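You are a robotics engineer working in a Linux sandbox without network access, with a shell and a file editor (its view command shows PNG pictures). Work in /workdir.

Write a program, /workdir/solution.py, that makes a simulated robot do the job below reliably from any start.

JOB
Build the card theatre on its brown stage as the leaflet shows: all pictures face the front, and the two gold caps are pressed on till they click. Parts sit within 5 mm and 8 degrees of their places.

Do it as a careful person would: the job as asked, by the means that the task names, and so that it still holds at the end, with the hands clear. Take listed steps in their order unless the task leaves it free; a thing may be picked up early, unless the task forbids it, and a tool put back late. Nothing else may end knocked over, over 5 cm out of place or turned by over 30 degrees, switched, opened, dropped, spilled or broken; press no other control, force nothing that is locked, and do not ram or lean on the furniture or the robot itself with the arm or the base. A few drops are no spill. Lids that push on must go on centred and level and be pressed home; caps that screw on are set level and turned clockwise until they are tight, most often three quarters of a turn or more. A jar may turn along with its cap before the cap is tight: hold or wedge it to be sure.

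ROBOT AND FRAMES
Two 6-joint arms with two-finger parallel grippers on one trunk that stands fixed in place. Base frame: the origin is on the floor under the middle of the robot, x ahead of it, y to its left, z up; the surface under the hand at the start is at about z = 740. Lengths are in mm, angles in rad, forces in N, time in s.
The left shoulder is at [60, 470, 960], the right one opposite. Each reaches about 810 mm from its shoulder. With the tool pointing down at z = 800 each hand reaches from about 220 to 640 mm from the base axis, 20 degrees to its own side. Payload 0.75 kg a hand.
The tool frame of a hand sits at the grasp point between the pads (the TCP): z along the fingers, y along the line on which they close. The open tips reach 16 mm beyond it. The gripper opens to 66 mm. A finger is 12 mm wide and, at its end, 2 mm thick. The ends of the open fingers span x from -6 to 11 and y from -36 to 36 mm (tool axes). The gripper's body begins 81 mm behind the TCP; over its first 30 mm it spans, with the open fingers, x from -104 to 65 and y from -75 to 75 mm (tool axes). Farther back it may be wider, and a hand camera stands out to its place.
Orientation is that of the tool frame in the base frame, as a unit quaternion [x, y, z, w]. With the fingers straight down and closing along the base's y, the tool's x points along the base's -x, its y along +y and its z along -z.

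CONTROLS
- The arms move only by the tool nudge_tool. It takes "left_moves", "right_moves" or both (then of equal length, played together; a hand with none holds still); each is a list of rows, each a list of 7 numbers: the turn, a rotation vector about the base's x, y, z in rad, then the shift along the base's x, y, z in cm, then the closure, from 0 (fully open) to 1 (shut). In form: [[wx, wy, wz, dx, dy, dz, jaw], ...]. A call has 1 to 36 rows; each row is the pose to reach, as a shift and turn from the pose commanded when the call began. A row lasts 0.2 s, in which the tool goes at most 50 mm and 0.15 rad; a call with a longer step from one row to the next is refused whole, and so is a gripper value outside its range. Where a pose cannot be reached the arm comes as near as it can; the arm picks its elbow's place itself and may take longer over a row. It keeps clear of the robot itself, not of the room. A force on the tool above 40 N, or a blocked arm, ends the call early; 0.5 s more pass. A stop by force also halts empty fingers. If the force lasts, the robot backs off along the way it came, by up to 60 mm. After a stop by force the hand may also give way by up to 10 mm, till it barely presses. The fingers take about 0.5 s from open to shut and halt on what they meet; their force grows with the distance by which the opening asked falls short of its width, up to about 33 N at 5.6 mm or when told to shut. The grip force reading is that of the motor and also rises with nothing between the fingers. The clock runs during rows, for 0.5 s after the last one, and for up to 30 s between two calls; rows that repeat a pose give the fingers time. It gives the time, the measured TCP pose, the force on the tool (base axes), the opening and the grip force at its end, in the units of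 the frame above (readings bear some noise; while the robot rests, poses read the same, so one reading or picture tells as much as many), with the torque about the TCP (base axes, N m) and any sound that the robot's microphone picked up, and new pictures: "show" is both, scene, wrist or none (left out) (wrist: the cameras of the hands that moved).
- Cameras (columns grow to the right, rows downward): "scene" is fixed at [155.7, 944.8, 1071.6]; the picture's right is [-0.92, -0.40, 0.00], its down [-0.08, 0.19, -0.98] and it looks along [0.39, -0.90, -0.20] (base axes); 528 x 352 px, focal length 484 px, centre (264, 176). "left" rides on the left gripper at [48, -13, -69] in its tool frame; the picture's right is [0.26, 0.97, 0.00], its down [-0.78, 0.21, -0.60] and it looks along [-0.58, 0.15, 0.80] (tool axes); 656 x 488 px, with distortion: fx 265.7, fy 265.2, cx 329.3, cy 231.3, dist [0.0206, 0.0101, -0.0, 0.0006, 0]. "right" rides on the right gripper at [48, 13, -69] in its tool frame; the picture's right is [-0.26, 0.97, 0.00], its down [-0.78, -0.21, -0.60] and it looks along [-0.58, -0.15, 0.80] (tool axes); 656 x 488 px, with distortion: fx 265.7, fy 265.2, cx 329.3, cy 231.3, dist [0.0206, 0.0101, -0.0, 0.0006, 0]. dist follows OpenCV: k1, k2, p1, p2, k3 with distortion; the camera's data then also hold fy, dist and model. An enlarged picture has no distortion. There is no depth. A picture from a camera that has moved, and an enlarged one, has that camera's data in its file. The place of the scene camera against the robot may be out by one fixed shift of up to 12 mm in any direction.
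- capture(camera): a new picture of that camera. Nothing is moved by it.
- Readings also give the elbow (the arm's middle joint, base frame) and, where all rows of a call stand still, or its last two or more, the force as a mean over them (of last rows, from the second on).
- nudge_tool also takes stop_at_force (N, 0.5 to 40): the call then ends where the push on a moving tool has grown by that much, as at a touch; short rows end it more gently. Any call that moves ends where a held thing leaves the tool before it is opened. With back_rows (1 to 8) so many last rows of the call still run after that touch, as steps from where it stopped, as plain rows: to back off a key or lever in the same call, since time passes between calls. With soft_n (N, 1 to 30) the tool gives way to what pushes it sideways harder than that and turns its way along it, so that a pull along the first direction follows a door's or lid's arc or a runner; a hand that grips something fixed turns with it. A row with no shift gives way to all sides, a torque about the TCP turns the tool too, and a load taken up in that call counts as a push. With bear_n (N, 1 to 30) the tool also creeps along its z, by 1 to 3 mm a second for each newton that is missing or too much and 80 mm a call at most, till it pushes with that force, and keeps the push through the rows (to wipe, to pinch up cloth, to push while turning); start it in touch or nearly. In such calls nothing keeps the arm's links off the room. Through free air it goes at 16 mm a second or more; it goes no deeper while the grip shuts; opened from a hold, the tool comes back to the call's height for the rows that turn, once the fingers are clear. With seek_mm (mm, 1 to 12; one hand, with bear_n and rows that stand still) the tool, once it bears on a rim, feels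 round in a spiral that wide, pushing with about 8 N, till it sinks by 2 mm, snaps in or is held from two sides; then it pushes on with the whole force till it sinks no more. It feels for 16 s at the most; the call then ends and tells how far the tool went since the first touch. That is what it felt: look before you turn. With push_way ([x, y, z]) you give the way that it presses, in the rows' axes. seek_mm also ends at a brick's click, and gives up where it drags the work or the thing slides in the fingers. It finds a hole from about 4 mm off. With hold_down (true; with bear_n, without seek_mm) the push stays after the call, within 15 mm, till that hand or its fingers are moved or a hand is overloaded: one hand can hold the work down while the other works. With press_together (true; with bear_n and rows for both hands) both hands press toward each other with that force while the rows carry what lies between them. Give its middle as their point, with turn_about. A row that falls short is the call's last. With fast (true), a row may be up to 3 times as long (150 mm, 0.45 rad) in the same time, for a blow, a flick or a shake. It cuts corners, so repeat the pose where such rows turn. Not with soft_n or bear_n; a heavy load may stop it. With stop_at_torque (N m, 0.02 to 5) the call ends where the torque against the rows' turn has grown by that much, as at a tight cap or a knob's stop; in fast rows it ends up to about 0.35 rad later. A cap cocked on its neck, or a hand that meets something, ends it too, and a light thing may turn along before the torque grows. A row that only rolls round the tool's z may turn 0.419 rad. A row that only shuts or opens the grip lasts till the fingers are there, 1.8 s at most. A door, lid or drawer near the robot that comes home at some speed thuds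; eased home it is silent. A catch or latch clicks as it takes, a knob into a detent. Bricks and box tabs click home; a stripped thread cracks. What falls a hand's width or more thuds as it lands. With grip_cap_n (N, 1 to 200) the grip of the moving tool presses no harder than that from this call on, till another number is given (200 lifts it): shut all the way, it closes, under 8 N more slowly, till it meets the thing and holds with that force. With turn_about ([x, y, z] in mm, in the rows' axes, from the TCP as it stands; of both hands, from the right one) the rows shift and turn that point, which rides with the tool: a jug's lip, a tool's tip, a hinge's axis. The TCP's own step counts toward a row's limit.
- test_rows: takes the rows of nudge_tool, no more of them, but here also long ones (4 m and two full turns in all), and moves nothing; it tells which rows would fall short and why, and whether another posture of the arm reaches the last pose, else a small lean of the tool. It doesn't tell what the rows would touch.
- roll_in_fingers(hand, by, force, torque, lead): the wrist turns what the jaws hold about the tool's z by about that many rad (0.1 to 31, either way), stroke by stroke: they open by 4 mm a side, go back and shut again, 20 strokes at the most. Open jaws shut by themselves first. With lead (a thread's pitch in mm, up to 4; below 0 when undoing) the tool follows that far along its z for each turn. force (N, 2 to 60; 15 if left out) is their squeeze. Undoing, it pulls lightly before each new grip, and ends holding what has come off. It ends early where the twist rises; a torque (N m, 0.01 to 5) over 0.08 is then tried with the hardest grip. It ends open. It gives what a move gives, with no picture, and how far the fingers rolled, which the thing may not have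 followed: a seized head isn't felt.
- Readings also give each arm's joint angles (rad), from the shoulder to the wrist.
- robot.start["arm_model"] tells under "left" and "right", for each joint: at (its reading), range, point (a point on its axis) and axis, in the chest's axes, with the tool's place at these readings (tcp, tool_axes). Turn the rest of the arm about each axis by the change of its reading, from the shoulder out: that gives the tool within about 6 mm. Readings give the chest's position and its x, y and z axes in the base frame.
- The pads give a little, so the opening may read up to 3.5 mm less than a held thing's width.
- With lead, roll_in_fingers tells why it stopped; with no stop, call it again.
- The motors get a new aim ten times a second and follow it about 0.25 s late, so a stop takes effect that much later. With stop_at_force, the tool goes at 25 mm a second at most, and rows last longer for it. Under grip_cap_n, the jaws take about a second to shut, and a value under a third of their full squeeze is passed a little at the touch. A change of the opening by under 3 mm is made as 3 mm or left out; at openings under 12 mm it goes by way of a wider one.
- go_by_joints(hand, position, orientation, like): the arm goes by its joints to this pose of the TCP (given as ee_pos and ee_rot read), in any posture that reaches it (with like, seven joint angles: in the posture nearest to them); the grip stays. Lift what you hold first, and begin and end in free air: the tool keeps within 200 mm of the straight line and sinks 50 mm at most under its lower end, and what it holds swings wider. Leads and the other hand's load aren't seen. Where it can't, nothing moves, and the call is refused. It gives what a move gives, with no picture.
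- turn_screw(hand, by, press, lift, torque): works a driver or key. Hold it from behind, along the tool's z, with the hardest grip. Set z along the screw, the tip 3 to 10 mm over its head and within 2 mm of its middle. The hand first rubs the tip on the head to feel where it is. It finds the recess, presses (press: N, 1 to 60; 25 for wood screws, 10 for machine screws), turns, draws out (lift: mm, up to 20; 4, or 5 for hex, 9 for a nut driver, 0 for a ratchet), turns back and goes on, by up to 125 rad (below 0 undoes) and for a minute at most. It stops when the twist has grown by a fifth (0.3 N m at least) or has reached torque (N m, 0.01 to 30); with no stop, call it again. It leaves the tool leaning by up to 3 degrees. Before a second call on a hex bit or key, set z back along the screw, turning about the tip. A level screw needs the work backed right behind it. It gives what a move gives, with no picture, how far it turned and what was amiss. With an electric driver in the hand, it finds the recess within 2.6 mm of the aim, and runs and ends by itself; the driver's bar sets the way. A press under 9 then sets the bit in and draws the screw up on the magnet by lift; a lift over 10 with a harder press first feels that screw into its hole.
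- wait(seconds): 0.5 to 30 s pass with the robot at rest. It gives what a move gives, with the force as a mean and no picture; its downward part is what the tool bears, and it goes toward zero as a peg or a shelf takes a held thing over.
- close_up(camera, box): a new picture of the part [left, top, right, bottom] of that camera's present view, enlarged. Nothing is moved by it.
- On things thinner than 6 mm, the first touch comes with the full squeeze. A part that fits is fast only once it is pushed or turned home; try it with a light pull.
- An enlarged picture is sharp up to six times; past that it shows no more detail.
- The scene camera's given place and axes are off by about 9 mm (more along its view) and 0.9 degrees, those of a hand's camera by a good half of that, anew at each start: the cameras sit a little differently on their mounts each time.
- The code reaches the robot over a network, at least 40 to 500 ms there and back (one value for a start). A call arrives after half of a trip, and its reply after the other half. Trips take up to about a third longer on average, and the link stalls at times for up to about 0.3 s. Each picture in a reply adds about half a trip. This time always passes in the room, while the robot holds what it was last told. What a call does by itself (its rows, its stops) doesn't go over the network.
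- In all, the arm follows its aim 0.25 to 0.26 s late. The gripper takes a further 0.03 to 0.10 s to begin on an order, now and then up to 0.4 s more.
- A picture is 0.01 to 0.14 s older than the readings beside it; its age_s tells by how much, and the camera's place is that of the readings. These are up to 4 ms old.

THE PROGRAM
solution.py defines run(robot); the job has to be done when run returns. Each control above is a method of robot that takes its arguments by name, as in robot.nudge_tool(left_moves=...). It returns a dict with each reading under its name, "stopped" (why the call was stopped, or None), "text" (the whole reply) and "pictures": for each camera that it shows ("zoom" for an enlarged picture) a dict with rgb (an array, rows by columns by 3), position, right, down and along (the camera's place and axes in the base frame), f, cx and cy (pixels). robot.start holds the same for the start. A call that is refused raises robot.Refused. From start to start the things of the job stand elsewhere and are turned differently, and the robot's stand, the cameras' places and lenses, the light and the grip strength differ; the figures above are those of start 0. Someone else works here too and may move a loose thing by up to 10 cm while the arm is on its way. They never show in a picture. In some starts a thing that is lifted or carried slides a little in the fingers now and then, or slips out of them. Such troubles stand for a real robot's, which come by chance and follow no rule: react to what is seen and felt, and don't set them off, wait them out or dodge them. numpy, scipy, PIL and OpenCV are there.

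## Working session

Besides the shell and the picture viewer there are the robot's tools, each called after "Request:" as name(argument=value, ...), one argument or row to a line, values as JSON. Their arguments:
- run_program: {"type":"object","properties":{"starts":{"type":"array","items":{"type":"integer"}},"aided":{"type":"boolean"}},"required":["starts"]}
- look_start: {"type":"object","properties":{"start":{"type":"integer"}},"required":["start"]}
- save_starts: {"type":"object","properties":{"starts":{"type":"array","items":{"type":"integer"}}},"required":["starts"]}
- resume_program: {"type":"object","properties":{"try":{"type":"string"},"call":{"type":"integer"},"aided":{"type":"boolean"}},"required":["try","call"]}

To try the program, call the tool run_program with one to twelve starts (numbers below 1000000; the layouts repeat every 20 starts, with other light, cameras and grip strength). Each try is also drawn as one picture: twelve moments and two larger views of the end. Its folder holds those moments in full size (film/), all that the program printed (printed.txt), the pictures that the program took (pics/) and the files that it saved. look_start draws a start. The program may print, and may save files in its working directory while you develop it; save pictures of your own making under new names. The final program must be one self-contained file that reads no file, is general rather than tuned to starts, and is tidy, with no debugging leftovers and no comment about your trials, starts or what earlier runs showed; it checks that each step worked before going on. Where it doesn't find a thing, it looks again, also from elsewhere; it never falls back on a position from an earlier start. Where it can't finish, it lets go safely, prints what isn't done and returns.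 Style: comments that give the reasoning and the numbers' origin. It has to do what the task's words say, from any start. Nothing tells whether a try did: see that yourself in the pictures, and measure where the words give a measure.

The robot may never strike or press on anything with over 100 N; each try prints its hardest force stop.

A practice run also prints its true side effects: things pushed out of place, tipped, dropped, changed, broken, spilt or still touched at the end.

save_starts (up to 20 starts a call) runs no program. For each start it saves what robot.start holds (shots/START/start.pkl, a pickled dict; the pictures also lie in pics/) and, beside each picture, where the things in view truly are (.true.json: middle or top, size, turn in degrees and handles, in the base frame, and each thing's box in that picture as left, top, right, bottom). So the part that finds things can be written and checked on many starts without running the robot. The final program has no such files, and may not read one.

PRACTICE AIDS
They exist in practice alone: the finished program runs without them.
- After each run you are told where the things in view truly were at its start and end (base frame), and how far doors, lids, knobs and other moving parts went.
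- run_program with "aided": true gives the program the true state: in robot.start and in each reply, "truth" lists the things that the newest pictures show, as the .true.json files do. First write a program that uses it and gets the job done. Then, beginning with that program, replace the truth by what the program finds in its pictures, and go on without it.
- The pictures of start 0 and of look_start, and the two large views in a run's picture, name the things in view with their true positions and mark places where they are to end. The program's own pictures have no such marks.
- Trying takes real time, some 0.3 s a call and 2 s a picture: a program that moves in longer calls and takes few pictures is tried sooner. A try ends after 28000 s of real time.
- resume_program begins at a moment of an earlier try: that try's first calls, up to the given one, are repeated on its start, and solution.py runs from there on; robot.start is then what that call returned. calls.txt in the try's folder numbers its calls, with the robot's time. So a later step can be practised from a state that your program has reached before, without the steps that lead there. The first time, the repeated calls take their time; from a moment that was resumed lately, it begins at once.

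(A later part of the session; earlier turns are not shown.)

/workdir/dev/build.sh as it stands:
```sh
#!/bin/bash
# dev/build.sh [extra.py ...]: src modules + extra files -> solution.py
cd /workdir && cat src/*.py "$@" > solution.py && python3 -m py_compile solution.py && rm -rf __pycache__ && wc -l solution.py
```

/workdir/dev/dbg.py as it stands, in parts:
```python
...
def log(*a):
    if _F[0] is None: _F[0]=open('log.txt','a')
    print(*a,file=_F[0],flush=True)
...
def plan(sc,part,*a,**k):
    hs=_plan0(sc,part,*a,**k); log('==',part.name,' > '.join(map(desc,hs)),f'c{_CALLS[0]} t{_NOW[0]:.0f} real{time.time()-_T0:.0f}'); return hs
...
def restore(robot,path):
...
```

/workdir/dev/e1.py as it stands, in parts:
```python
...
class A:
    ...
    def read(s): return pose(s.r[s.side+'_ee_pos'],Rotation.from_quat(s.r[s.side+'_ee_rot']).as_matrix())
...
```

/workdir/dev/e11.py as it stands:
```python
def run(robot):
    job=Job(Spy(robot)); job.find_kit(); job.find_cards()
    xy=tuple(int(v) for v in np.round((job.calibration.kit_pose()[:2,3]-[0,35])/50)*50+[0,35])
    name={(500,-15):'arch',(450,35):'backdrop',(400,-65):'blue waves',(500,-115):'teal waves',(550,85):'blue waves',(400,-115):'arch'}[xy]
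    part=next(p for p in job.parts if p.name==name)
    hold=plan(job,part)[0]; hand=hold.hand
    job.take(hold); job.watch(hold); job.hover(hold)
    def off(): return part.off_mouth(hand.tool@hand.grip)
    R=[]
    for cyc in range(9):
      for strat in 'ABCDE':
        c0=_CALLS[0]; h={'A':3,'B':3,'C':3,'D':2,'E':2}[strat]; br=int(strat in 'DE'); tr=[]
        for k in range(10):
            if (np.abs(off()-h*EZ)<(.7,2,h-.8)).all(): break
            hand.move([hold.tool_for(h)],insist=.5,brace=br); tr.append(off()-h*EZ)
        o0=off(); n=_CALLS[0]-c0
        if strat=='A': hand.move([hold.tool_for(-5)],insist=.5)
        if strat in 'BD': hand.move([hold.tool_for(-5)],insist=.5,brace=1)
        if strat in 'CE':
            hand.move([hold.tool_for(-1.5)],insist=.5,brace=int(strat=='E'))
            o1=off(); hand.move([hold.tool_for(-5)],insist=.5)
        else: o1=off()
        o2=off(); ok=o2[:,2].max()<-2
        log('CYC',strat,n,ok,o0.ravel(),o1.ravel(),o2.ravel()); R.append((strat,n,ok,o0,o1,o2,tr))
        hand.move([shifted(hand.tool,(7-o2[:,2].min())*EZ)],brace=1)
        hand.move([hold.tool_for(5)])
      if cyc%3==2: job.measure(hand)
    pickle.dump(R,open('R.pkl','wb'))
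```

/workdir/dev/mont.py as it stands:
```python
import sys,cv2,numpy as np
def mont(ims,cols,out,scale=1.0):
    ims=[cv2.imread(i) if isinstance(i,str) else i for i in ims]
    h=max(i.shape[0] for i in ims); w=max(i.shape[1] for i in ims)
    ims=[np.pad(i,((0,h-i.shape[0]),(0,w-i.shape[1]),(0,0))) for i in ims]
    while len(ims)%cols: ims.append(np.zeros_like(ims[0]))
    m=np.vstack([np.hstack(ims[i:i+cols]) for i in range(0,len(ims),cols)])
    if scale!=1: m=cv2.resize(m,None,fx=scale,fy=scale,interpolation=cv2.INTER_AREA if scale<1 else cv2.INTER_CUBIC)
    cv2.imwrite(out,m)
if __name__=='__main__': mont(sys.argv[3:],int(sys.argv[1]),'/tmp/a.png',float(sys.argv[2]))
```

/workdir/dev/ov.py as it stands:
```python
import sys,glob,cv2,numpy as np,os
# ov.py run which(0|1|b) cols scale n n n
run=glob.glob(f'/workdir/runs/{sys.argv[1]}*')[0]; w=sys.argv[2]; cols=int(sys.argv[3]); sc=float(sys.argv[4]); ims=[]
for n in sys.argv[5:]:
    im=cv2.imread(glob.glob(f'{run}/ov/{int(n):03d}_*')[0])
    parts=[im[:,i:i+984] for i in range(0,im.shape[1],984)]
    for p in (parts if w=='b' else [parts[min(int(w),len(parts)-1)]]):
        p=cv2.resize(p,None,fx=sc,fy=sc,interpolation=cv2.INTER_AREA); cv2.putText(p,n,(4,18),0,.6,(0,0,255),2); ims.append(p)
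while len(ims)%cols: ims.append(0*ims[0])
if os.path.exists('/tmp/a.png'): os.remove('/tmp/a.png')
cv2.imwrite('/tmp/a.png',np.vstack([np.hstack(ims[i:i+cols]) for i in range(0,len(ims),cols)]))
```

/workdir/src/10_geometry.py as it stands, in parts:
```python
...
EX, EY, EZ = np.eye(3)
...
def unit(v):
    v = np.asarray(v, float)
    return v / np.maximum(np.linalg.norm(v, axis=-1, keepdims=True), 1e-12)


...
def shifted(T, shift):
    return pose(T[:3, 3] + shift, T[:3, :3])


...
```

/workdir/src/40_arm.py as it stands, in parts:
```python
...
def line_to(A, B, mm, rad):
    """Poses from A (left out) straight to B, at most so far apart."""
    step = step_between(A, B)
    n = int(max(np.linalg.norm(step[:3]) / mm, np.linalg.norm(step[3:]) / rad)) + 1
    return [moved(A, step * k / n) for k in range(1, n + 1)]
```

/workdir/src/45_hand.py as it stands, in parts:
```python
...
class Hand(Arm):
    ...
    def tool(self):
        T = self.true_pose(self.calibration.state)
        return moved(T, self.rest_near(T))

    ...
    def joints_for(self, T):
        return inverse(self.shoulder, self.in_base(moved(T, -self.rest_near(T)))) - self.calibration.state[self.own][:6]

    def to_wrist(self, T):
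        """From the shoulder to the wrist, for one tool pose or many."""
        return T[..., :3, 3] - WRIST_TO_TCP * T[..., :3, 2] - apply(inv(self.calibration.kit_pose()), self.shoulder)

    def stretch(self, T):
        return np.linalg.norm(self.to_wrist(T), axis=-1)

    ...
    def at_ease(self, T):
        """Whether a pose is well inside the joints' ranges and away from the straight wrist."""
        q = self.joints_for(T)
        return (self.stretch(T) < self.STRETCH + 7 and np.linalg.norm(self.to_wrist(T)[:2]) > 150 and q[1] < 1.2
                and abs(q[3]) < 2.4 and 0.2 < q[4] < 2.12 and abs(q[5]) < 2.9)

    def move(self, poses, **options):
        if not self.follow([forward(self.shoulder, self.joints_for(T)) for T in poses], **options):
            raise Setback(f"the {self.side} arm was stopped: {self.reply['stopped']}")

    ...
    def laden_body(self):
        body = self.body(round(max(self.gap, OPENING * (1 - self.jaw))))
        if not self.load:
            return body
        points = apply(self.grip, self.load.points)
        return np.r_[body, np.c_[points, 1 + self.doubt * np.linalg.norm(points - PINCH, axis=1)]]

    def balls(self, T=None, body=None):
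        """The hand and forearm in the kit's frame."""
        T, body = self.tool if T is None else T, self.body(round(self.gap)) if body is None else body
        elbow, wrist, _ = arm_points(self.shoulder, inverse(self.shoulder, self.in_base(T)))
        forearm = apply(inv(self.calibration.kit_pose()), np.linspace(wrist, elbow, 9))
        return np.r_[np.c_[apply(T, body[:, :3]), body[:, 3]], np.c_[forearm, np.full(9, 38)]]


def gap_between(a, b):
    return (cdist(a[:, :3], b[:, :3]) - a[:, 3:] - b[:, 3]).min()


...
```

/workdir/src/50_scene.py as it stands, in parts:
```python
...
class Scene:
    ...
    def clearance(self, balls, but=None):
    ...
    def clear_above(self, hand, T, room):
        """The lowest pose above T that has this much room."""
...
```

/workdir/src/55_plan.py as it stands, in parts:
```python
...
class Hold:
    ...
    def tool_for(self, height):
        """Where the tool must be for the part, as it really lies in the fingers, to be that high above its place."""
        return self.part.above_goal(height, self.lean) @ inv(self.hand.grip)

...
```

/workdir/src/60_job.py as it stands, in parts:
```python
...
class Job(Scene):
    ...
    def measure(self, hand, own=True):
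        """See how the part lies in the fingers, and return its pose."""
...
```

```bash
cd /workdir && cat > /tmp/t.py <<'EOF'
import pickle,glob,numpy as np
np.set_printoptions(precision=2,suppress=True,linewidth=200)
for f in sorted(glob.glob('/workdir/runs/024*/R.pkl')):
    R=pickle.load(open(f,'rb')); print(f)
    for s in 'ABCDE':
        r=[x for x in R if x[0]==s]; tr=np.array([t for x in r for t in x[6]])
        ok=[x for x in r if x[2]]
        print(s,''.join('.X'[not x[2]] for x in r),'n',round(np.mean([x[1] for x in r]),1),'steer rms',np.sqrt((tr**2).mean((0,1))),'o1',np.mean([x[4].mean(0) for x in r],0),'in',np.mean([x[5].mean(0) for x in ok],0) if ok else '')
EOF
python3 /tmp/t.py
```

```text
/workdir/runs/024_start17/R.pkl
A X..X.X.XX n 1.8 steer rms [0.68 0.89 1.38] o1 [ 1.16 -1.23 -1.6 ] in [ 0.34 -0.66 -3.98]
B .X..XX.X. n 1.9 steer rms [0.87 0.84 1.46] o1 [ 0.78 -0.52 -1.5 ] in [-0.65 -0.15 -3.9 ]
C .XX..X..X n 1.6 steer rms [1.06 0.59 0.99] o1 [ 0.86 -0.24  0.09] in [-0.26 -1.04 -4.89]
D ..X.XX... n 4.6 steer rms [1.13 0.94 1.53] o1 [ 0.95 -0.85 -2.29] in [ 0.09 -0.38 -4.07]
E ....XXX.. n 3.7 steer rms [1.26 0.64 1.48] o1 [ 0.13 -0.22 -0.52] in [ 0.02 -0.51 -3.9 ]
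/workdir/runs/024_start5/R.pkl
A X.XXX.X.X n 1.9 steer rms [0.87 1.09 1.44] o1 [ 0.64  1.03 -2.17] in [-0.9   0.07 -5.53]
B XX......X n 3.7 steer rms [1.61 1.27 2.64] o1 [-0.11  0.08 -3.17] in [-0.77 -0.22 -4.68]
C ...X..... n 1.6 steer rms [0.92 0.65 1.63] o1 [-0.57  0.06 -1.34] in [-0.69  0.24 -5.55]
D X.XX..X.. n 5.1 steer rms [1.2  0.91 1.78] o1 [ 0.26  0.61 -2.9 ] in [-0.65  0.5  -4.94]
E XX.X....X n 4.3 steer rms [1.19 0.86 2.06] o1 [ 0.42  0.45 -0.43] in [-0.56  0.1  -5.88]
/workdir/runs/024_start6/R.pkl
A X..X.X.XX n 2.2 steer rms [0.79 1.17 1.62] o1 [ 1.9   1.59 -2.12] in [ 0.35  0.43 -4.82]
B ....XXX.. n 3.3 steer rms [1.05 0.94 1.4 ] o1 [ 0.52  1.09 -3.26] in [-0.36  0.66 -4.74]
C .X...XX.. n 2.4 steer rms [0.86 0.76 1.01] o1 [ 0.84  0.49 -0.92] in [ 0.19  0.74 -4.49]
D X..X..X.X n 3.6 steer rms [0.98 0.73 1.04] o1 [ 0.85  1.21 -2.78] in [-0.21  0.65 -4.84]
E .X.X...X. n 5.9 steer rms [1.43 1.1  1.28] o1 [ 0.52  0.14 -1.47] in [ 0.53  0.6  -5.35]
/workdir/runs/024_start9/R.pkl
A X.X.XXXX. n 2.2 steer rms [0.73 0.87 1.49] o1 [ 0.29 -1.14 -1.81] in [-0.59 -0.22 -5.94]
B X....X... n 1.8 steer rms [0.87 0.76 2.17] o1 [-0.52 -0.42 -3.93] in [-1.1  -0.17 -5.12]
C XX.X.XX.. n 2.9 steer rms [1.11 1.29 1.69] o1 [ 0.11 -0.65 -0.14] in [-0.76 -0.18 -6.12]
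D ...X..X.. n 2.6 steer rms [0.74 0.82 1.59] o1 [-0.32 -0.58 -4.43] in [-0.93 -0.26 -5.77]
E ...X.XX.. n 2.3 steer rms [1.04 0.7  1.18] o1 [-0.38 -0.77 -1.05] in [-0.76 -0.02 -5.69]
```

```bash
cd /workdir && python3 - <<'EOF'
s=open('dev/e11.py').read()
a=s.index("    for cyc in range(9):")
s=s[:a]+'''    out=unit(hand.to_wrist(hand.tool)*[1,1,0]); out=out/out[0]*[1,.6,0]
    def at(x,z): return shifted(hold.tool_for(z),x*out)
    for cyc in range(9):
      for strat in 'FGHI':
        c0=_CALLS[0]; b={'F':-2,'G':-1.3,'H':-.5,'I':-2}[strat]; tr=[]
        for k in range(10):
            if (np.abs(off()-3*EZ-b*out)<(.8,1.5,2)).all(): break
            hand.move([at(b,3)],insist=.5); tr.append(off()-3*EZ-b*out)
        o0=off(); n=_CALLS[0]-c0
        if strat=='F':
            hand.move([at(-2,-1.5)],insist=.5); o1=off(); hand.move([at(x,z) for x,z in ((-2,-3),(-1,-4),(0,-4.5),(1,-5),(1.5,-5),(0,-5))])
        if strat=='G':
            hand.move([at(-1.3,-3)],insist=.5,brace=1); o1=off(); hand.move([at(.3,-5)],insist=.5)
        if strat=='H':
            hand.move([at(-.5,-3)],insist=.5,brace=1); o1=off()
            if o1[:,2].max()>-1.5: hand.move([at(x,-4) for x in (-2,-4,-5.5,-7,-8,-4,-2,-1,0,1,2,3,0)])
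            else: hand.move([at(0,-5)],insist=.5)
        if strat=='I':
            hand.move([at(x,z) for x,z in ((-2,2.5),(-2,-1),(-2,-3),(-1,-4),(0,-4.5),(1,-5),(2,-5),(3,-5),(0,-5))]); o1=off()
        o2=off(); ok=o2[:,2].max()<-2
        log('CYC',strat,n,ok,o0.ravel(),o1.ravel(),o2.ravel()); R.append((strat,n,ok,o0,o1,o2,tr))
        hand.move([shifted(hand.tool,(7-o2[:,2].min())*EZ)],brace=1)
        hand.move([hold.tool_for(5)])
      if cyc%3==2: job.measure(hand)
    pickle.dump(R,open('R.pkl','wb'))
'''
open('dev/e11.py','w').write(s)
EOF
dev/build.sh dev/dbg.py dev/e11.py
```

```text
1780 solution.py
```

Request:
run_program(
  starts=[6,17,9],
)

```text
start 6: the program ran to its end; ended at 392 s after 305 calls; force stops 0; side effects: th arch is still touched; th arch does not stay where it was left; picture: runs/025_start6/film.png
truly, at the start (base frame, mm): blue waves card middle [390.0, 302.0, 775.0], turned -90.0 degrees; teal waves card middle [390.0, -227.0, 779.0], turned -90.0 degrees; duck figure middle [390.0, 189.0, 790.0], turned -90.0 degrees; frog figure middle [390.0, -307.0, 787.0], turned -90.0 degrees; boat figure middle [390.0, -367.0, 797.0], turned -90.0 degrees; reeds card middle [445.0, 197.0, 800.0], turned -90.0 degrees; reeds card middle [445.0, -227.0, 800.0], turned -90.0 degrees; blossom tree middle [443.0, 297.0, 808.0], turned -90.0 degrees; autumn tree middle [443.0, -327.0, 808.0], turned -90.0 degrees; backdrop middle [608.0, 257.0, 827.0], turned -90.0 degrees; curtain arch middle [613.0, -287.0, 827.0], turned -90.0 degrees; roof rail middle [500.0, 257.0, 773.0], turned -90.0 degrees; roof rail middle [500.0, -287.0, 773.0], turned -90.0 degrees; purple bunting card middle [555.0, 257.0, 779.0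], turned -90.0 degrees; cream bunting card middle [555.0, -287.0, 779.0], turned -90.0 degrees; footlight cap middle [375.0, 69.0, 765.0], turned -90.0 degrees
truly, at the end (base frame, mm): blue waves card middle [390.0, 302.0, 775.0], turned -90.0 degrees; teal waves card middle [390.0, -227.0, 779.0], turned -90.0 degrees; duck figure middle [390.0, 189.0, 790.0], turned -90.0 degrees; frog figure middle [390.0, -307.0, 787.0], turned -90.0 degrees; boat figure middle [390.0, -367.0, 797.0], turned -90.0 degrees; reeds card middle [445.0, 197.0, 800.0], turned -90.0 degrees; reeds card middle [445.0, -227.0, 800.0], turned -90.0 degrees; blossom tree middle [443.0, 297.0, 808.0], turned -90.0 degrees; autumn tree middle [443.0, -327.0, 808.0], turned -90.0 degrees; backdrop middle [608.0, 257.0, 827.0], turned -90.0 degrees; curtain arch middle [467.0, -16.0, 846.0], turned -90.0 degrees; roof rail middle [500.0, 257.0, 773.0], turned -90.0 degrees; roof rail middle [500.0, -287.0, 773.0], turned -90.0 degrees; purple bunting card middle [555.0, 257.0, 779.0], turned -90.0 degrees; cream bunting card middle [555.0, -287.0, 779.0], turned -90.0 degrees; footlight cap middle [375.0, 69.0, 765.0], turned -90.0 degrees

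start 17: the program ran to its end; ended at 315 s after 273 calls; force stops 0; side effects: th backdrop is still touched; picture: runs/025_start17/film.png
truly, at the start (base frame, mm): blue waves card middle [340.0, 352.0, 775.0], turned -90.0 degrees; teal waves card middle [340.0, -177.0, 779.0], turned -90.0 degrees; duck figure middle [340.0, 239.0, 790.0], turned -90.0 degrees; frog figure middle [340.0, -257.0, 787.0], turned -90.0 degrees; boat figure middle [340.0, -317.0, 797.0], turned -90.0 degrees; reeds card middle [395.0, 247.0, 800.0], turned -90.0 degrees; reeds card middle [395.0, -177.0, 800.0], turned -90.0 degrees; blossom tree middle [393.0, 347.0, 808.0], turned -90.0 degrees; autumn tree middle [393.0, -277.0, 808.0], turned -90.0 degrees; backdrop middle [558.0, 307.0, 827.0], turned -90.0 degrees; curtain arch middle [563.0, -237.0, 827.0], turned -90.0 degrees; roof rail middle [450.0, 307.0, 773.0], turned -90.0 degrees; roof rail middle [450.0, -237.0, 773.0], turned -90.0 degrees; purple bunting card middle [505.0, 307.0, 779.0], turned -90.0 degrees; cream bunting card middle [505.0, -237.0, 779.0], turned -90.0 degrees; footlight cap middle [308.0, 139.0, 765.0], turned 68.0 degrees
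truly, at the end (base frame, mm): blue waves card middle [340.0, 352.0, 775.0], turned -90.0 degrees; teal waves card middle [340.0, -177.0, 779.0], turned -90.0 degrees; duck figure middle [340.0, 239.0, 790.0], turned -90.0 degrees; frog figure middle [340.0, -257.0, 787.0], turned -90.0 degrees; boat figure middle [340.0, -317.0, 797.0], turned -90.0 degrees; reeds card middle [395.0, 247.0, 800.0], turned -90.0 degrees; reeds card middle [395.0, -177.0, 800.0], turned -90.0 degrees; blossom tree middle [393.0, 347.0, 808.0], turned -90.0 degrees; autumn tree middle [393.0, -277.0, 808.0], turned -90.0 degrees; backdrop middle [544.0, 35.0, 846.0], turned -90.0 degrees; curtain arch middle [563.0, -237.0, 827.0], turned -90.0 degrees; roof rail middle [450.0, 307.0, 773.0], turned -90.0 degrees; roof rail middle [450.0, -237.0, 773.0], turned -90.0 degrees; purple bunting card middle [505.0, 307.0, 779.0], turned -90.0 degrees; cream bunting card middle [505.0, -237.0, 779.0], turned -90.0 degrees; footlight cap middle [308.0, 139.0, 765.0], turned 68.0 degrees

start 9: the program ran to its end; ended at 303 s after 244 calls; force stops 0; side effects: th wave front is still touched; picture: runs/025_start9/film.png
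truly, at the start (base frame, mm): blue waves card middle [290.0, 252.0, 775.0], turned -90.0 degrees; teal waves card middle [290.0, -277.0, 779.0], turned -90.0 degrees; duck figure middle [290.0, 139.0, 790.0], turned -90.0 degrees; frog figure middle [290.0, -357.0, 787.0], turned -90.0 degrees; boat figure middle [290.0, -417.0, 797.0], turned -90.0 degrees; reeds card middle [345.0, 147.0, 800.0], turned -90.0 degrees; reeds card middle [345.0, -277.0, 800.0], turned -90.0 degrees; blossom tree middle [343.0, 247.0, 808.0], turned -90.0 degrees; autumn tree middle [343.0, -377.0, 808.0], turned -90.0 degrees; backdrop middle [508.0, 207.0, 827.0], turned -90.0 degrees; curtain arch middle [513.0, -337.0, 827.0], turned -90.0 degrees; roof rail middle [400.0, 207.0, 773.0], turned -90.0 degrees; roof rail middle [400.0, -337.0, 773.0], turned -90.0 degrees; purple bunting card middle [455.0, 207.0, 779.0], turned -90.0 degrees; cream bunting card middle [455.0, -337.0, 779.0], turned -90.0 degrees; footlight cap middle [270.0, -38.0, 765.0], turned -38.0 degrees
truly, at the end (base frame, mm): blue waves card middle [389.0, -63.0, 794.0], turned -90.0 degrees; duck figure middle [290.0, 139.0, 790.0], turned -90.0 degrees; reeds card middle [345.0, 147.0, 800.0], turned -90.0 degrees; blossom tree middle [343.0, 247.0, 808.0], turned -90.0 degrees; autumn tree middle [343.0, -377.0, 808.0], turned -90.0 degrees; backdrop middle [508.0, 207.0, 827.0], turned -90.0 degrees; curtain arch middle [513.0, -337.0, 827.0], turned -90.0 degrees; roof rail middle [400.0, 207.0, 773.0], turned -90.0 degrees; roof rail middle [400.0, -337.0, 773.0], turned -90.0 degrees; purple bunting card middle [455.0, 207.0, 779.0], turned -90.0 degrees; cream bunting card middle [455.0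, -337.0, 779.0], turned -90.0 degrees; footlight cap middle [270.0, -38.0, 765.0], turned -38.0 degrees; footlight cap middle [275.0, -149.0, 765.0], turned -90.0 degrees; theatre stage middle [415.0, -65.0, 765.0], turned -90.0 degrees; theatre board middle [400.0, -65.0, 757.0], turned -90.0 degrees; theatre leaflet middle [698.0, -45.0, 873.0], turned -90.0 degrees
```

```bash
cd /workdir && sed -i 's/024/025/; s/ABCDE/FGHI/' /tmp/t.py && python3 /tmp/t.py; grep -h "CYC.*False" runs/025*/log.txt | sed 's/  */ /g' | sort | head -40
```

```text
/workdir/runs/025_start17/R.pkl
F ......... n 2.2 steer rms [0.74 0.86 1.45] o1 [-1.44  0.52 -0.94] in [-0.38 -0.44 -6.74]
G ......... n 2.8 steer rms [0.85 0.76 1.63] o1 [-0.97  0.56 -2.44] in [-0.77 -0.22 -6.04]
H ......... n 3.1 steer rms [1.1  1.04 1.47] o1 [-0.55  0.05 -3.17] in [-0.08 -0.23 -5.95]
I ......... n 2.4 steer rms [0.79 0.55 1.66] o1 [-0.17 -0.24 -7.71] in [-0.17 -0.24 -7.71]
/workdir/runs/025_start6/R.pkl
F .X....... n 3.4 steer rms [1.11 0.82 0.98] o1 [-1.66 -0.46 -1.06] in [ 0.04  0.97 -4.89]
G X...X.... n 3.4 steer rms [1.04 1.11 1.21] o1 [-1.23  0.2  -2.4 ] in [-0.11  0.53 -4.94]
H ......... n 3.4 steer rms [1.29 0.96 1.3 ] o1 [ 0.1  0.1 -2.2] in [-0.36  0.09 -5.36]
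I ......... n 3.7 steer rms [1.25 0.9  1.19] o1 [ 0.37  0.45 -5.51] in [ 0.37  0.45 -5.51]
/workdir/runs/025_start9/R.pkl
F ......... n 1.6 steer rms [0.47 1.14 1.42] o1 [-1.71  1.65 -0.37] in [-0.83 -0.27 -6.61]
G ......... n 0.6 steer rms [0.48 0.86 1.19] o1 [-1.37  0.77 -2.18] in [-0.81 -0.29 -4.67]
H ......... n 2.1 steer rms [0.88 1.01 2.4 ] o1 [-0.97  0.53 -2.63] in [-1.17 -0.09 -5.3 ]
I ......... n 2.4 steer rms [0.77 1.03 1.76] o1 [-1.14 -0.39 -7.  ] in [-1.14 -0.39 -7.  ]
CYC F 2 False [-1.7 -0.3 3.5 -1.8 -0.3 3.1] [-3.4 -1.1 0.1 -3.4 -1.1 0. ] [ 0.6 2.9 -0.4 0.4 2.9 -1.6]
CYC G 1 False [-1.1 -1.4 1.3 -1.4 -1.4 1. ] [ 2.4 1.9 0.9 2.1 1.9 -0.9] [ 2.3 2.2 0.8 2.6 2.2 -0.5]
CYC G 10 False [-2. -1.1 2.3 -1.7 -1.1 3. ] [-2.6 0.8 0.5 -1.8 0.8 -0.4] [ 2.9 2.6 0.3 1.8 2.6 -0.9]
```

```bash
cd /workdir && sed -n '/== right rail/,$p' runs/023_start6/log.txt | grep -v "loc .* OK" | grep -v "jaw . 66\|jaw . 0\|steer . True . \? \[ *[-0-9. ]*\] s" | sed 's/ gap [0-9.]* F.*//; s/  */ /g' | cut -c1-160; python3 dev/ov.py 023_start6 0 3 0.5 62 65 82 84 89 91
```

```text
== right rail r t24 (3,21) a0 L0 c459 t670 real631
 stand right rail #58 ev0.39 49 0.91 [ 0. 0.5 -0. 0. -3.1 -0. ]
 stand backdrop #59 ev0.51 204 0.89 [-0.4 -1. 0.2 -0. -2. -0.3]
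 stand arch #60 ev0.04 141 0.93 [ 0. -0.9 0. 0.1 -2.2 0.2]
 held #61 ev0.89 213 0.96 chg [ 0.5 0.4 -1. -4.4 0.1 2.2] off [-2.7 -1. 23. -3.4 -1. 23.5] rot [ 4.6 0.2 -0.3] c473 t702
 steer r True 0 [-0.8 -0.2 16.5 -1. -0.2 16.3] [-0.2 0.9 0.4 0.1 -0.1 -0.1] s570 c474 t704
 held #62 ev0.93 205 0.92 chg [-0.4 -0.4 0.6 1.2 -0.2 -0.9] off [0.5 1. 5.9 0.6 1. 4.9] rot [-1.5 -0.4 0.1] c478 t706
 steer r True 1 [ 0.2 0.9 1.2 -0.1 0.9 1.2] [ 0.9 -0. -1.8 -0.1 -0. -0.1] s564 c479 t709
 steer r True 1 [ 0.3 0.3 -3.9 0.1 0.3 -3.9] [ 0.3 -0.2 2.1 0.1 0. -0.1] s561 c480 t710
 steer r True 1 [ -0.2 0.5 -17.5 -0.2 0.5 -17.2] [ 0.6 0.3 -0.9 -0.1 0.1 0. ] s559 c481 t711
 held #64 ev0.90 184 0.94 chg [ 0.3 -0. -0.1 0. -0. -0. ] off [ -0.3 1.1 -18.2 -0.1 1.1 -18.7] rot [-0.1 -0.2 0.1] c484 t712
 jaw r 15.0 [-0. 0.1 0.1 -0. -0. 0. ] c485 t716
 BUILT right rail #65 ev0.87 201 0.95 [-5.1 0.8 -0.4 5.4 -0.3 0.2] c488
== left rail l t32 (-10,21) a0 L0 c488 t719 real677
 stand left rail #67 ev0.41 46 0.90 [ 0.1 -0.3 0.2 -0. 0.4 -0. ]
 steer l False 4 [-0.7 0.5 -1. -0. 0.2 0.1] s465 c497 t735
 stand backdrop #68 ev0.46 206 0.92 [ 0.2 0.7 0.1 0.2 -3. 0. ]
 stand arch #69 ev0.02 149 0.93 [ 0.1 0.4 0. -0.1 -2.9 -0.1]
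 held #71 ev0.93 198 0.89 chg [ 0.2 -0.5 0.3 -0.3 0.1 0.1] off [-1.9 -0.1 22.6 -1.4 -0.1 22.6] rot [0.4 0. 0.2] c506 t755
 steer l True 0 [-1.5 -0.4 15.4 -1.3 -0.4 15.3] [ 0.5 -1.4 -0.6 -0. 0.1 0.1] s566 c507 t757
 held #73 ev0.98 213 0.95 chg [ 0.1 0. 0.2 -0.1 -0.1 0. ] off [-1.4 -0.8 8.4 -1.6 -0.8 8.6] rot [-0.3 -0.1 -0.1] c511 t760
 steer l True 2 [ 0.3 -0.2 1.8 0.4 -0.2 1.8] [ 0.2 0.3 -1.2 0.1 0. 0. ] s561 c513 t764
 steer l True 1 [-0.7 -0.1 -4.4 -1. -0.1 -4.6] [ 0.2 -0.8 1.5 -0.1 0.1 -0.1] s559 c514 t765
 steer l True 1 [ -0.2 1. -15.9 -0.3 1. -16.1] [-1. -0.1 0.5 -0.3 0.1 -0. ] s555 c515 t766
 held #74 ev0.97 190 0.97 chg [ 0.3 -0.1 0.2 0.2 0.1 -0. ] off [ 0. 1.2 -16.9 -0.3 1.2 -17.1] rot [-0.3 0.1 -0.2] c518 t768
 jaw l 15.0 [-0.5 0.3 -5.4 0.4 -0. -0. ] c519 t770
 BUILT left rail #75 ev0.96 196 0.92 [ 6.2 -0.4 0.1 -4.7 -0.2 -0.3] c522
== purple bunting l t56 (15,29) a0 L0 c522 t774 real725
 loc l FAIL f266 n13 270 0.51 [0. 0. 0. 0. 0. 0.] #76
 stand purple bunting #77 ev0.57 180 0.97 [-0.4 0.3 -0.5 -0.1 -2. 0.5]
 stand backdrop #78 ev0.44 222 0.94 [-0.6 1.2 0.2 0.1 3.5 0.2]
 stand arch #79 ev0.71 371 0.99 [-0.2 1.1 -0.1 0. 2.7 0.1]
 loc r FAIL f749 n1 16 1.00 [0. 0. 0. 0. 0. 0.] 
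 held #80 ev0.90 423 0.98 chg [-0.2 0.9 0.1 1.2 -0.1 -1.5] off [-0.1 -1.5 47. -0.5 -1.5 47.1] rot [-0.1 2.1 -0.2] c538 t806
 steer l True 0 [ 1.1 0.2 31. 0.8 0.2 30.2] [ 1.1 0.1 -1.3 0.3 0.3 -0.1] s589 c539 t808
 loc r FAIL f771 n1 45 0.71 [0. 0. 0. 0. 0. 0.] #81
 held #82 ev0.81 443 0.97 chg [ 1.3 0.1 -0. 0.1 0.1 0.2] off [ 0.2 -0.3 7.8 -0.1 -0.3 8.2] rot [-0.1 -0.3 -0.1] c543 t812
 steer l True 2 [ 0.4 -0.2 1.3 0.8 -0.2 1.3] [ 0.5 -0.2 -1.7 0. 0. 0.1] s582 c545 t815
 steer l True 1 [-0.8 0.2 -3.5 -1. 0.2 -3.5] [-0.8 0.2 2.5 0. 0.1 -0.1] s581 c546 t816
 loc l FAIL f266 n1 40 0.98 [0. 0. 0. 0. 0. 0.] 
 held #83 ev0.84 427 0.96 chg [-0.1 0.4 0.7 0.2 -0.2 0.3] off [-0.6 -0.3 -5.7 -1.7 -0.3 -5.3] rot [-0.1 0.1 -0.4] c549 t818
 jaw l 15.0 [-0.1 0.3 -0.9 0. 0. -0. ] c550 t820
 BUILT purple bunting #84 ev0.72 491 0.97 [ 6.1 -0.1 -1.7 -0. 0. -0.3] c553
== cream bunting r t40 (-14,26) a0 L0 c553 t824 real769
 stand cream bunting #85 ev0.32 151 0.94 [-0.4 -0.1 -0.1 -0. 2.2 -0. ]
 stand backdrop #86 ev0.85 34 0.97 [-0. 0.1 0. 0.1 2.7 -0. ]
 stand arch #87 ev0.87 453 1.00 [-0.1 0.2 -0. -0. 2.5 -0.1]
 loc l FAIL f788 n1 0 0.00 [0. 0. 0. 0. 0. 0.] 
 held #88 ev0.70 375 0.90 chg [ 0.9 0.8 -0.6 1.7 -0. -0.6] off [-1.2 0.7 48.4 -2.5 0.7 48. ] rot [ 0.1 -1.8 -0.5] c568 t855
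 steer r True 0 [ 0.1 0.8 32.1 -0.5 0.8 32.1] [-0.3 0.8 0.1 -0. -0.2 -0.2] s569 c569 t857
 loc l FAIL f792 n1 0 0.00 [0. 0. 0. 0. 0. 0.] 
 held #89 ev0.80 429 0.94 chg [-0.1 -0.1 0.1 -0. 0. -0.1] off [ 1.3 0.1 6.4 -0.1 0.1 6.9] rot [-0.2 -0.1 -0.5] c573 t860
 steer r True 2 [ 1.2 -0.2 1.2 0.4 -0.2 1.8] [ 0.6 -0.1 -1.4 -0.2 -0.1 -0.3] s563 c575 t864
 steer r True 1 [ 0.4 0.3 -4. 0.2 0.3 -4.5] [ 0.2 0.3 1.7 0.2 -0.1 -0.1] s561 c576 t865
 loc l FAIL f796 n1 18 0.78 [0. 0. 0. 0. 0. 0.] 
 held #90 ev0.80 414 0.96 chg [-0. 0.1 -0.1 -0.1 0. 0. ] off [ 0.1 0.3 -4.4 0.1 0.3 -4.9] rot [ 0.2 0. -0. ] c579 t866
 jaw r 15.0 [-0.1 -0.4 -1. -0. 0. 0.1] c580 t869
 loc l FAIL f796 n1 28 0.85 [0. 0. 0. 0. 0. 0.] 
 BUILT cream bunting #91 ev0.75 403 0.82 [ 4. 0.6 -0.3 0.2 3.9 0.4] c583
```

View /tmp/a.png

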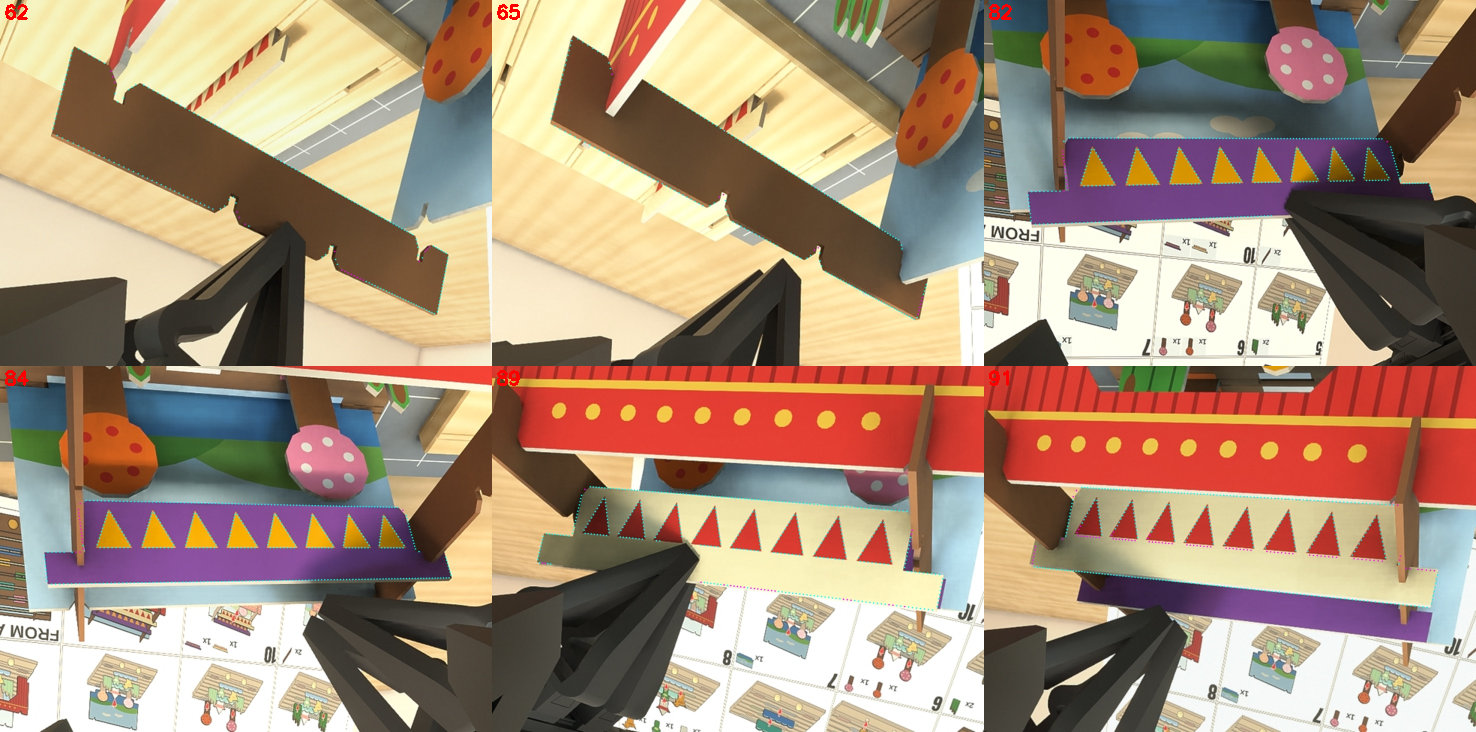

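```bash
cd /workdir && cat > dev/off.py <<'EOF'
exec(open('/workdir/dev/lib.py').read())
exec(open('/workdir/dev/dbg.py').read())
log=print
def overlay(*a): return ''
class NoRobot: start=None
def ck(run,pat): return restore(NoRobot,sorted(glob.glob(f'/workdir/runs/{run}/ck_*{pat}*'))[-1])
EOF
cat > /tmp/t.py <<'EOF'
exec(open('/workdir/dev/off.py').read())
for run in ('023_start6','023_start17'):
    j=ck(run,'teal'); part=j.parts[3]; hold=plan(j,part)[0]; h=hold.hand
    G=j.clear_above(h,shifted(hold.taking,(-35,0,30)),14); print(G[:3,3],h.tool[:3,3],h.other.tool[:3,3])
    for T in [h.tool]+line_to(h.tool,G,40,.25):
        b=h.balls(T,h.laden_body()); print(h.joints_for(T),round(h.stretch(T)),h.at_ease(T),round(j.clearance(b)),round(gap_between(b,h.other.balls())))
print(pickle.load(open('shots/0/start.pkl','rb'))['arm_model']['left']['range'])
EOF
python3 /tmp/t.py
```

```text
== teal waves r t32 (-9,28) a0 L1 c118 t0 real2
[-144.6 -225.9   77. ] [-59.6 -53.2  87.2] [-9.4  7.1 61.1]
[ 0.9  0.5  1.9 -2.2  0.2  2.3] 403 True 52 43
[ 0.8  0.4  2.   3.   0.1 -3.1] 372 False 46 75
[ 0.7  0.4  2.1  1.8  0.2 -2.1] 350 True 22 104
[ 0.6  0.3  2.2  1.4  0.4 -1.9] 336 True 17 132
[ 0.5  0.3  2.2  1.1  0.5 -1.9] 328 True 25 161
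[ 0.4  0.3  2.2  0.9  0.7 -1.9] 325 True 17 189
== teal waves l t48 (10,28) a0 L0 c129 t0 real3
[-144.6 -192.3  303.1] [-12.3  17.9  58.8] [-101.6  -84.1  113.4]
[-0.8  0.9  0.9  0.   1.4  0.8] 570 True 10 59
[-0.9  0.9  0.9 -0.   1.3  0.7] 567 True 35 52
[-0.9  0.8  0.9 -0.1  1.3  0.7] 566 True 64 26
[-0.9  0.8  0.9 -0.2  1.2  0.7] 566 True 94 12
[-0.9  0.8  0.9 -0.2  1.2  0.7] 567 True 125 5
[-1.   0.7  0.9 -0.3  1.2  0.7] 569 True 137 -11
[-1.   0.7  0.9 -0.3  1.1  0.7] 573 True 150 -26
[-1.   0.7  0.8 -0.4  1.1  0.7] 578 True 173 -18
[-1.1  0.7  0.7 -0.4  1.1  0.6] 584 True 196 12
[-1.1  0.8  0.6 -0.4  1.1  0.6] 591 True 218 29
[[-3.05433, 3.05433], [-1.81514, 1.22173], [0.0, 0.0], [0.03491, 3.10669], [-3.05433, 3.05433], [-1.8326, 2.19911], [-3.05433, 3.05433]]
```

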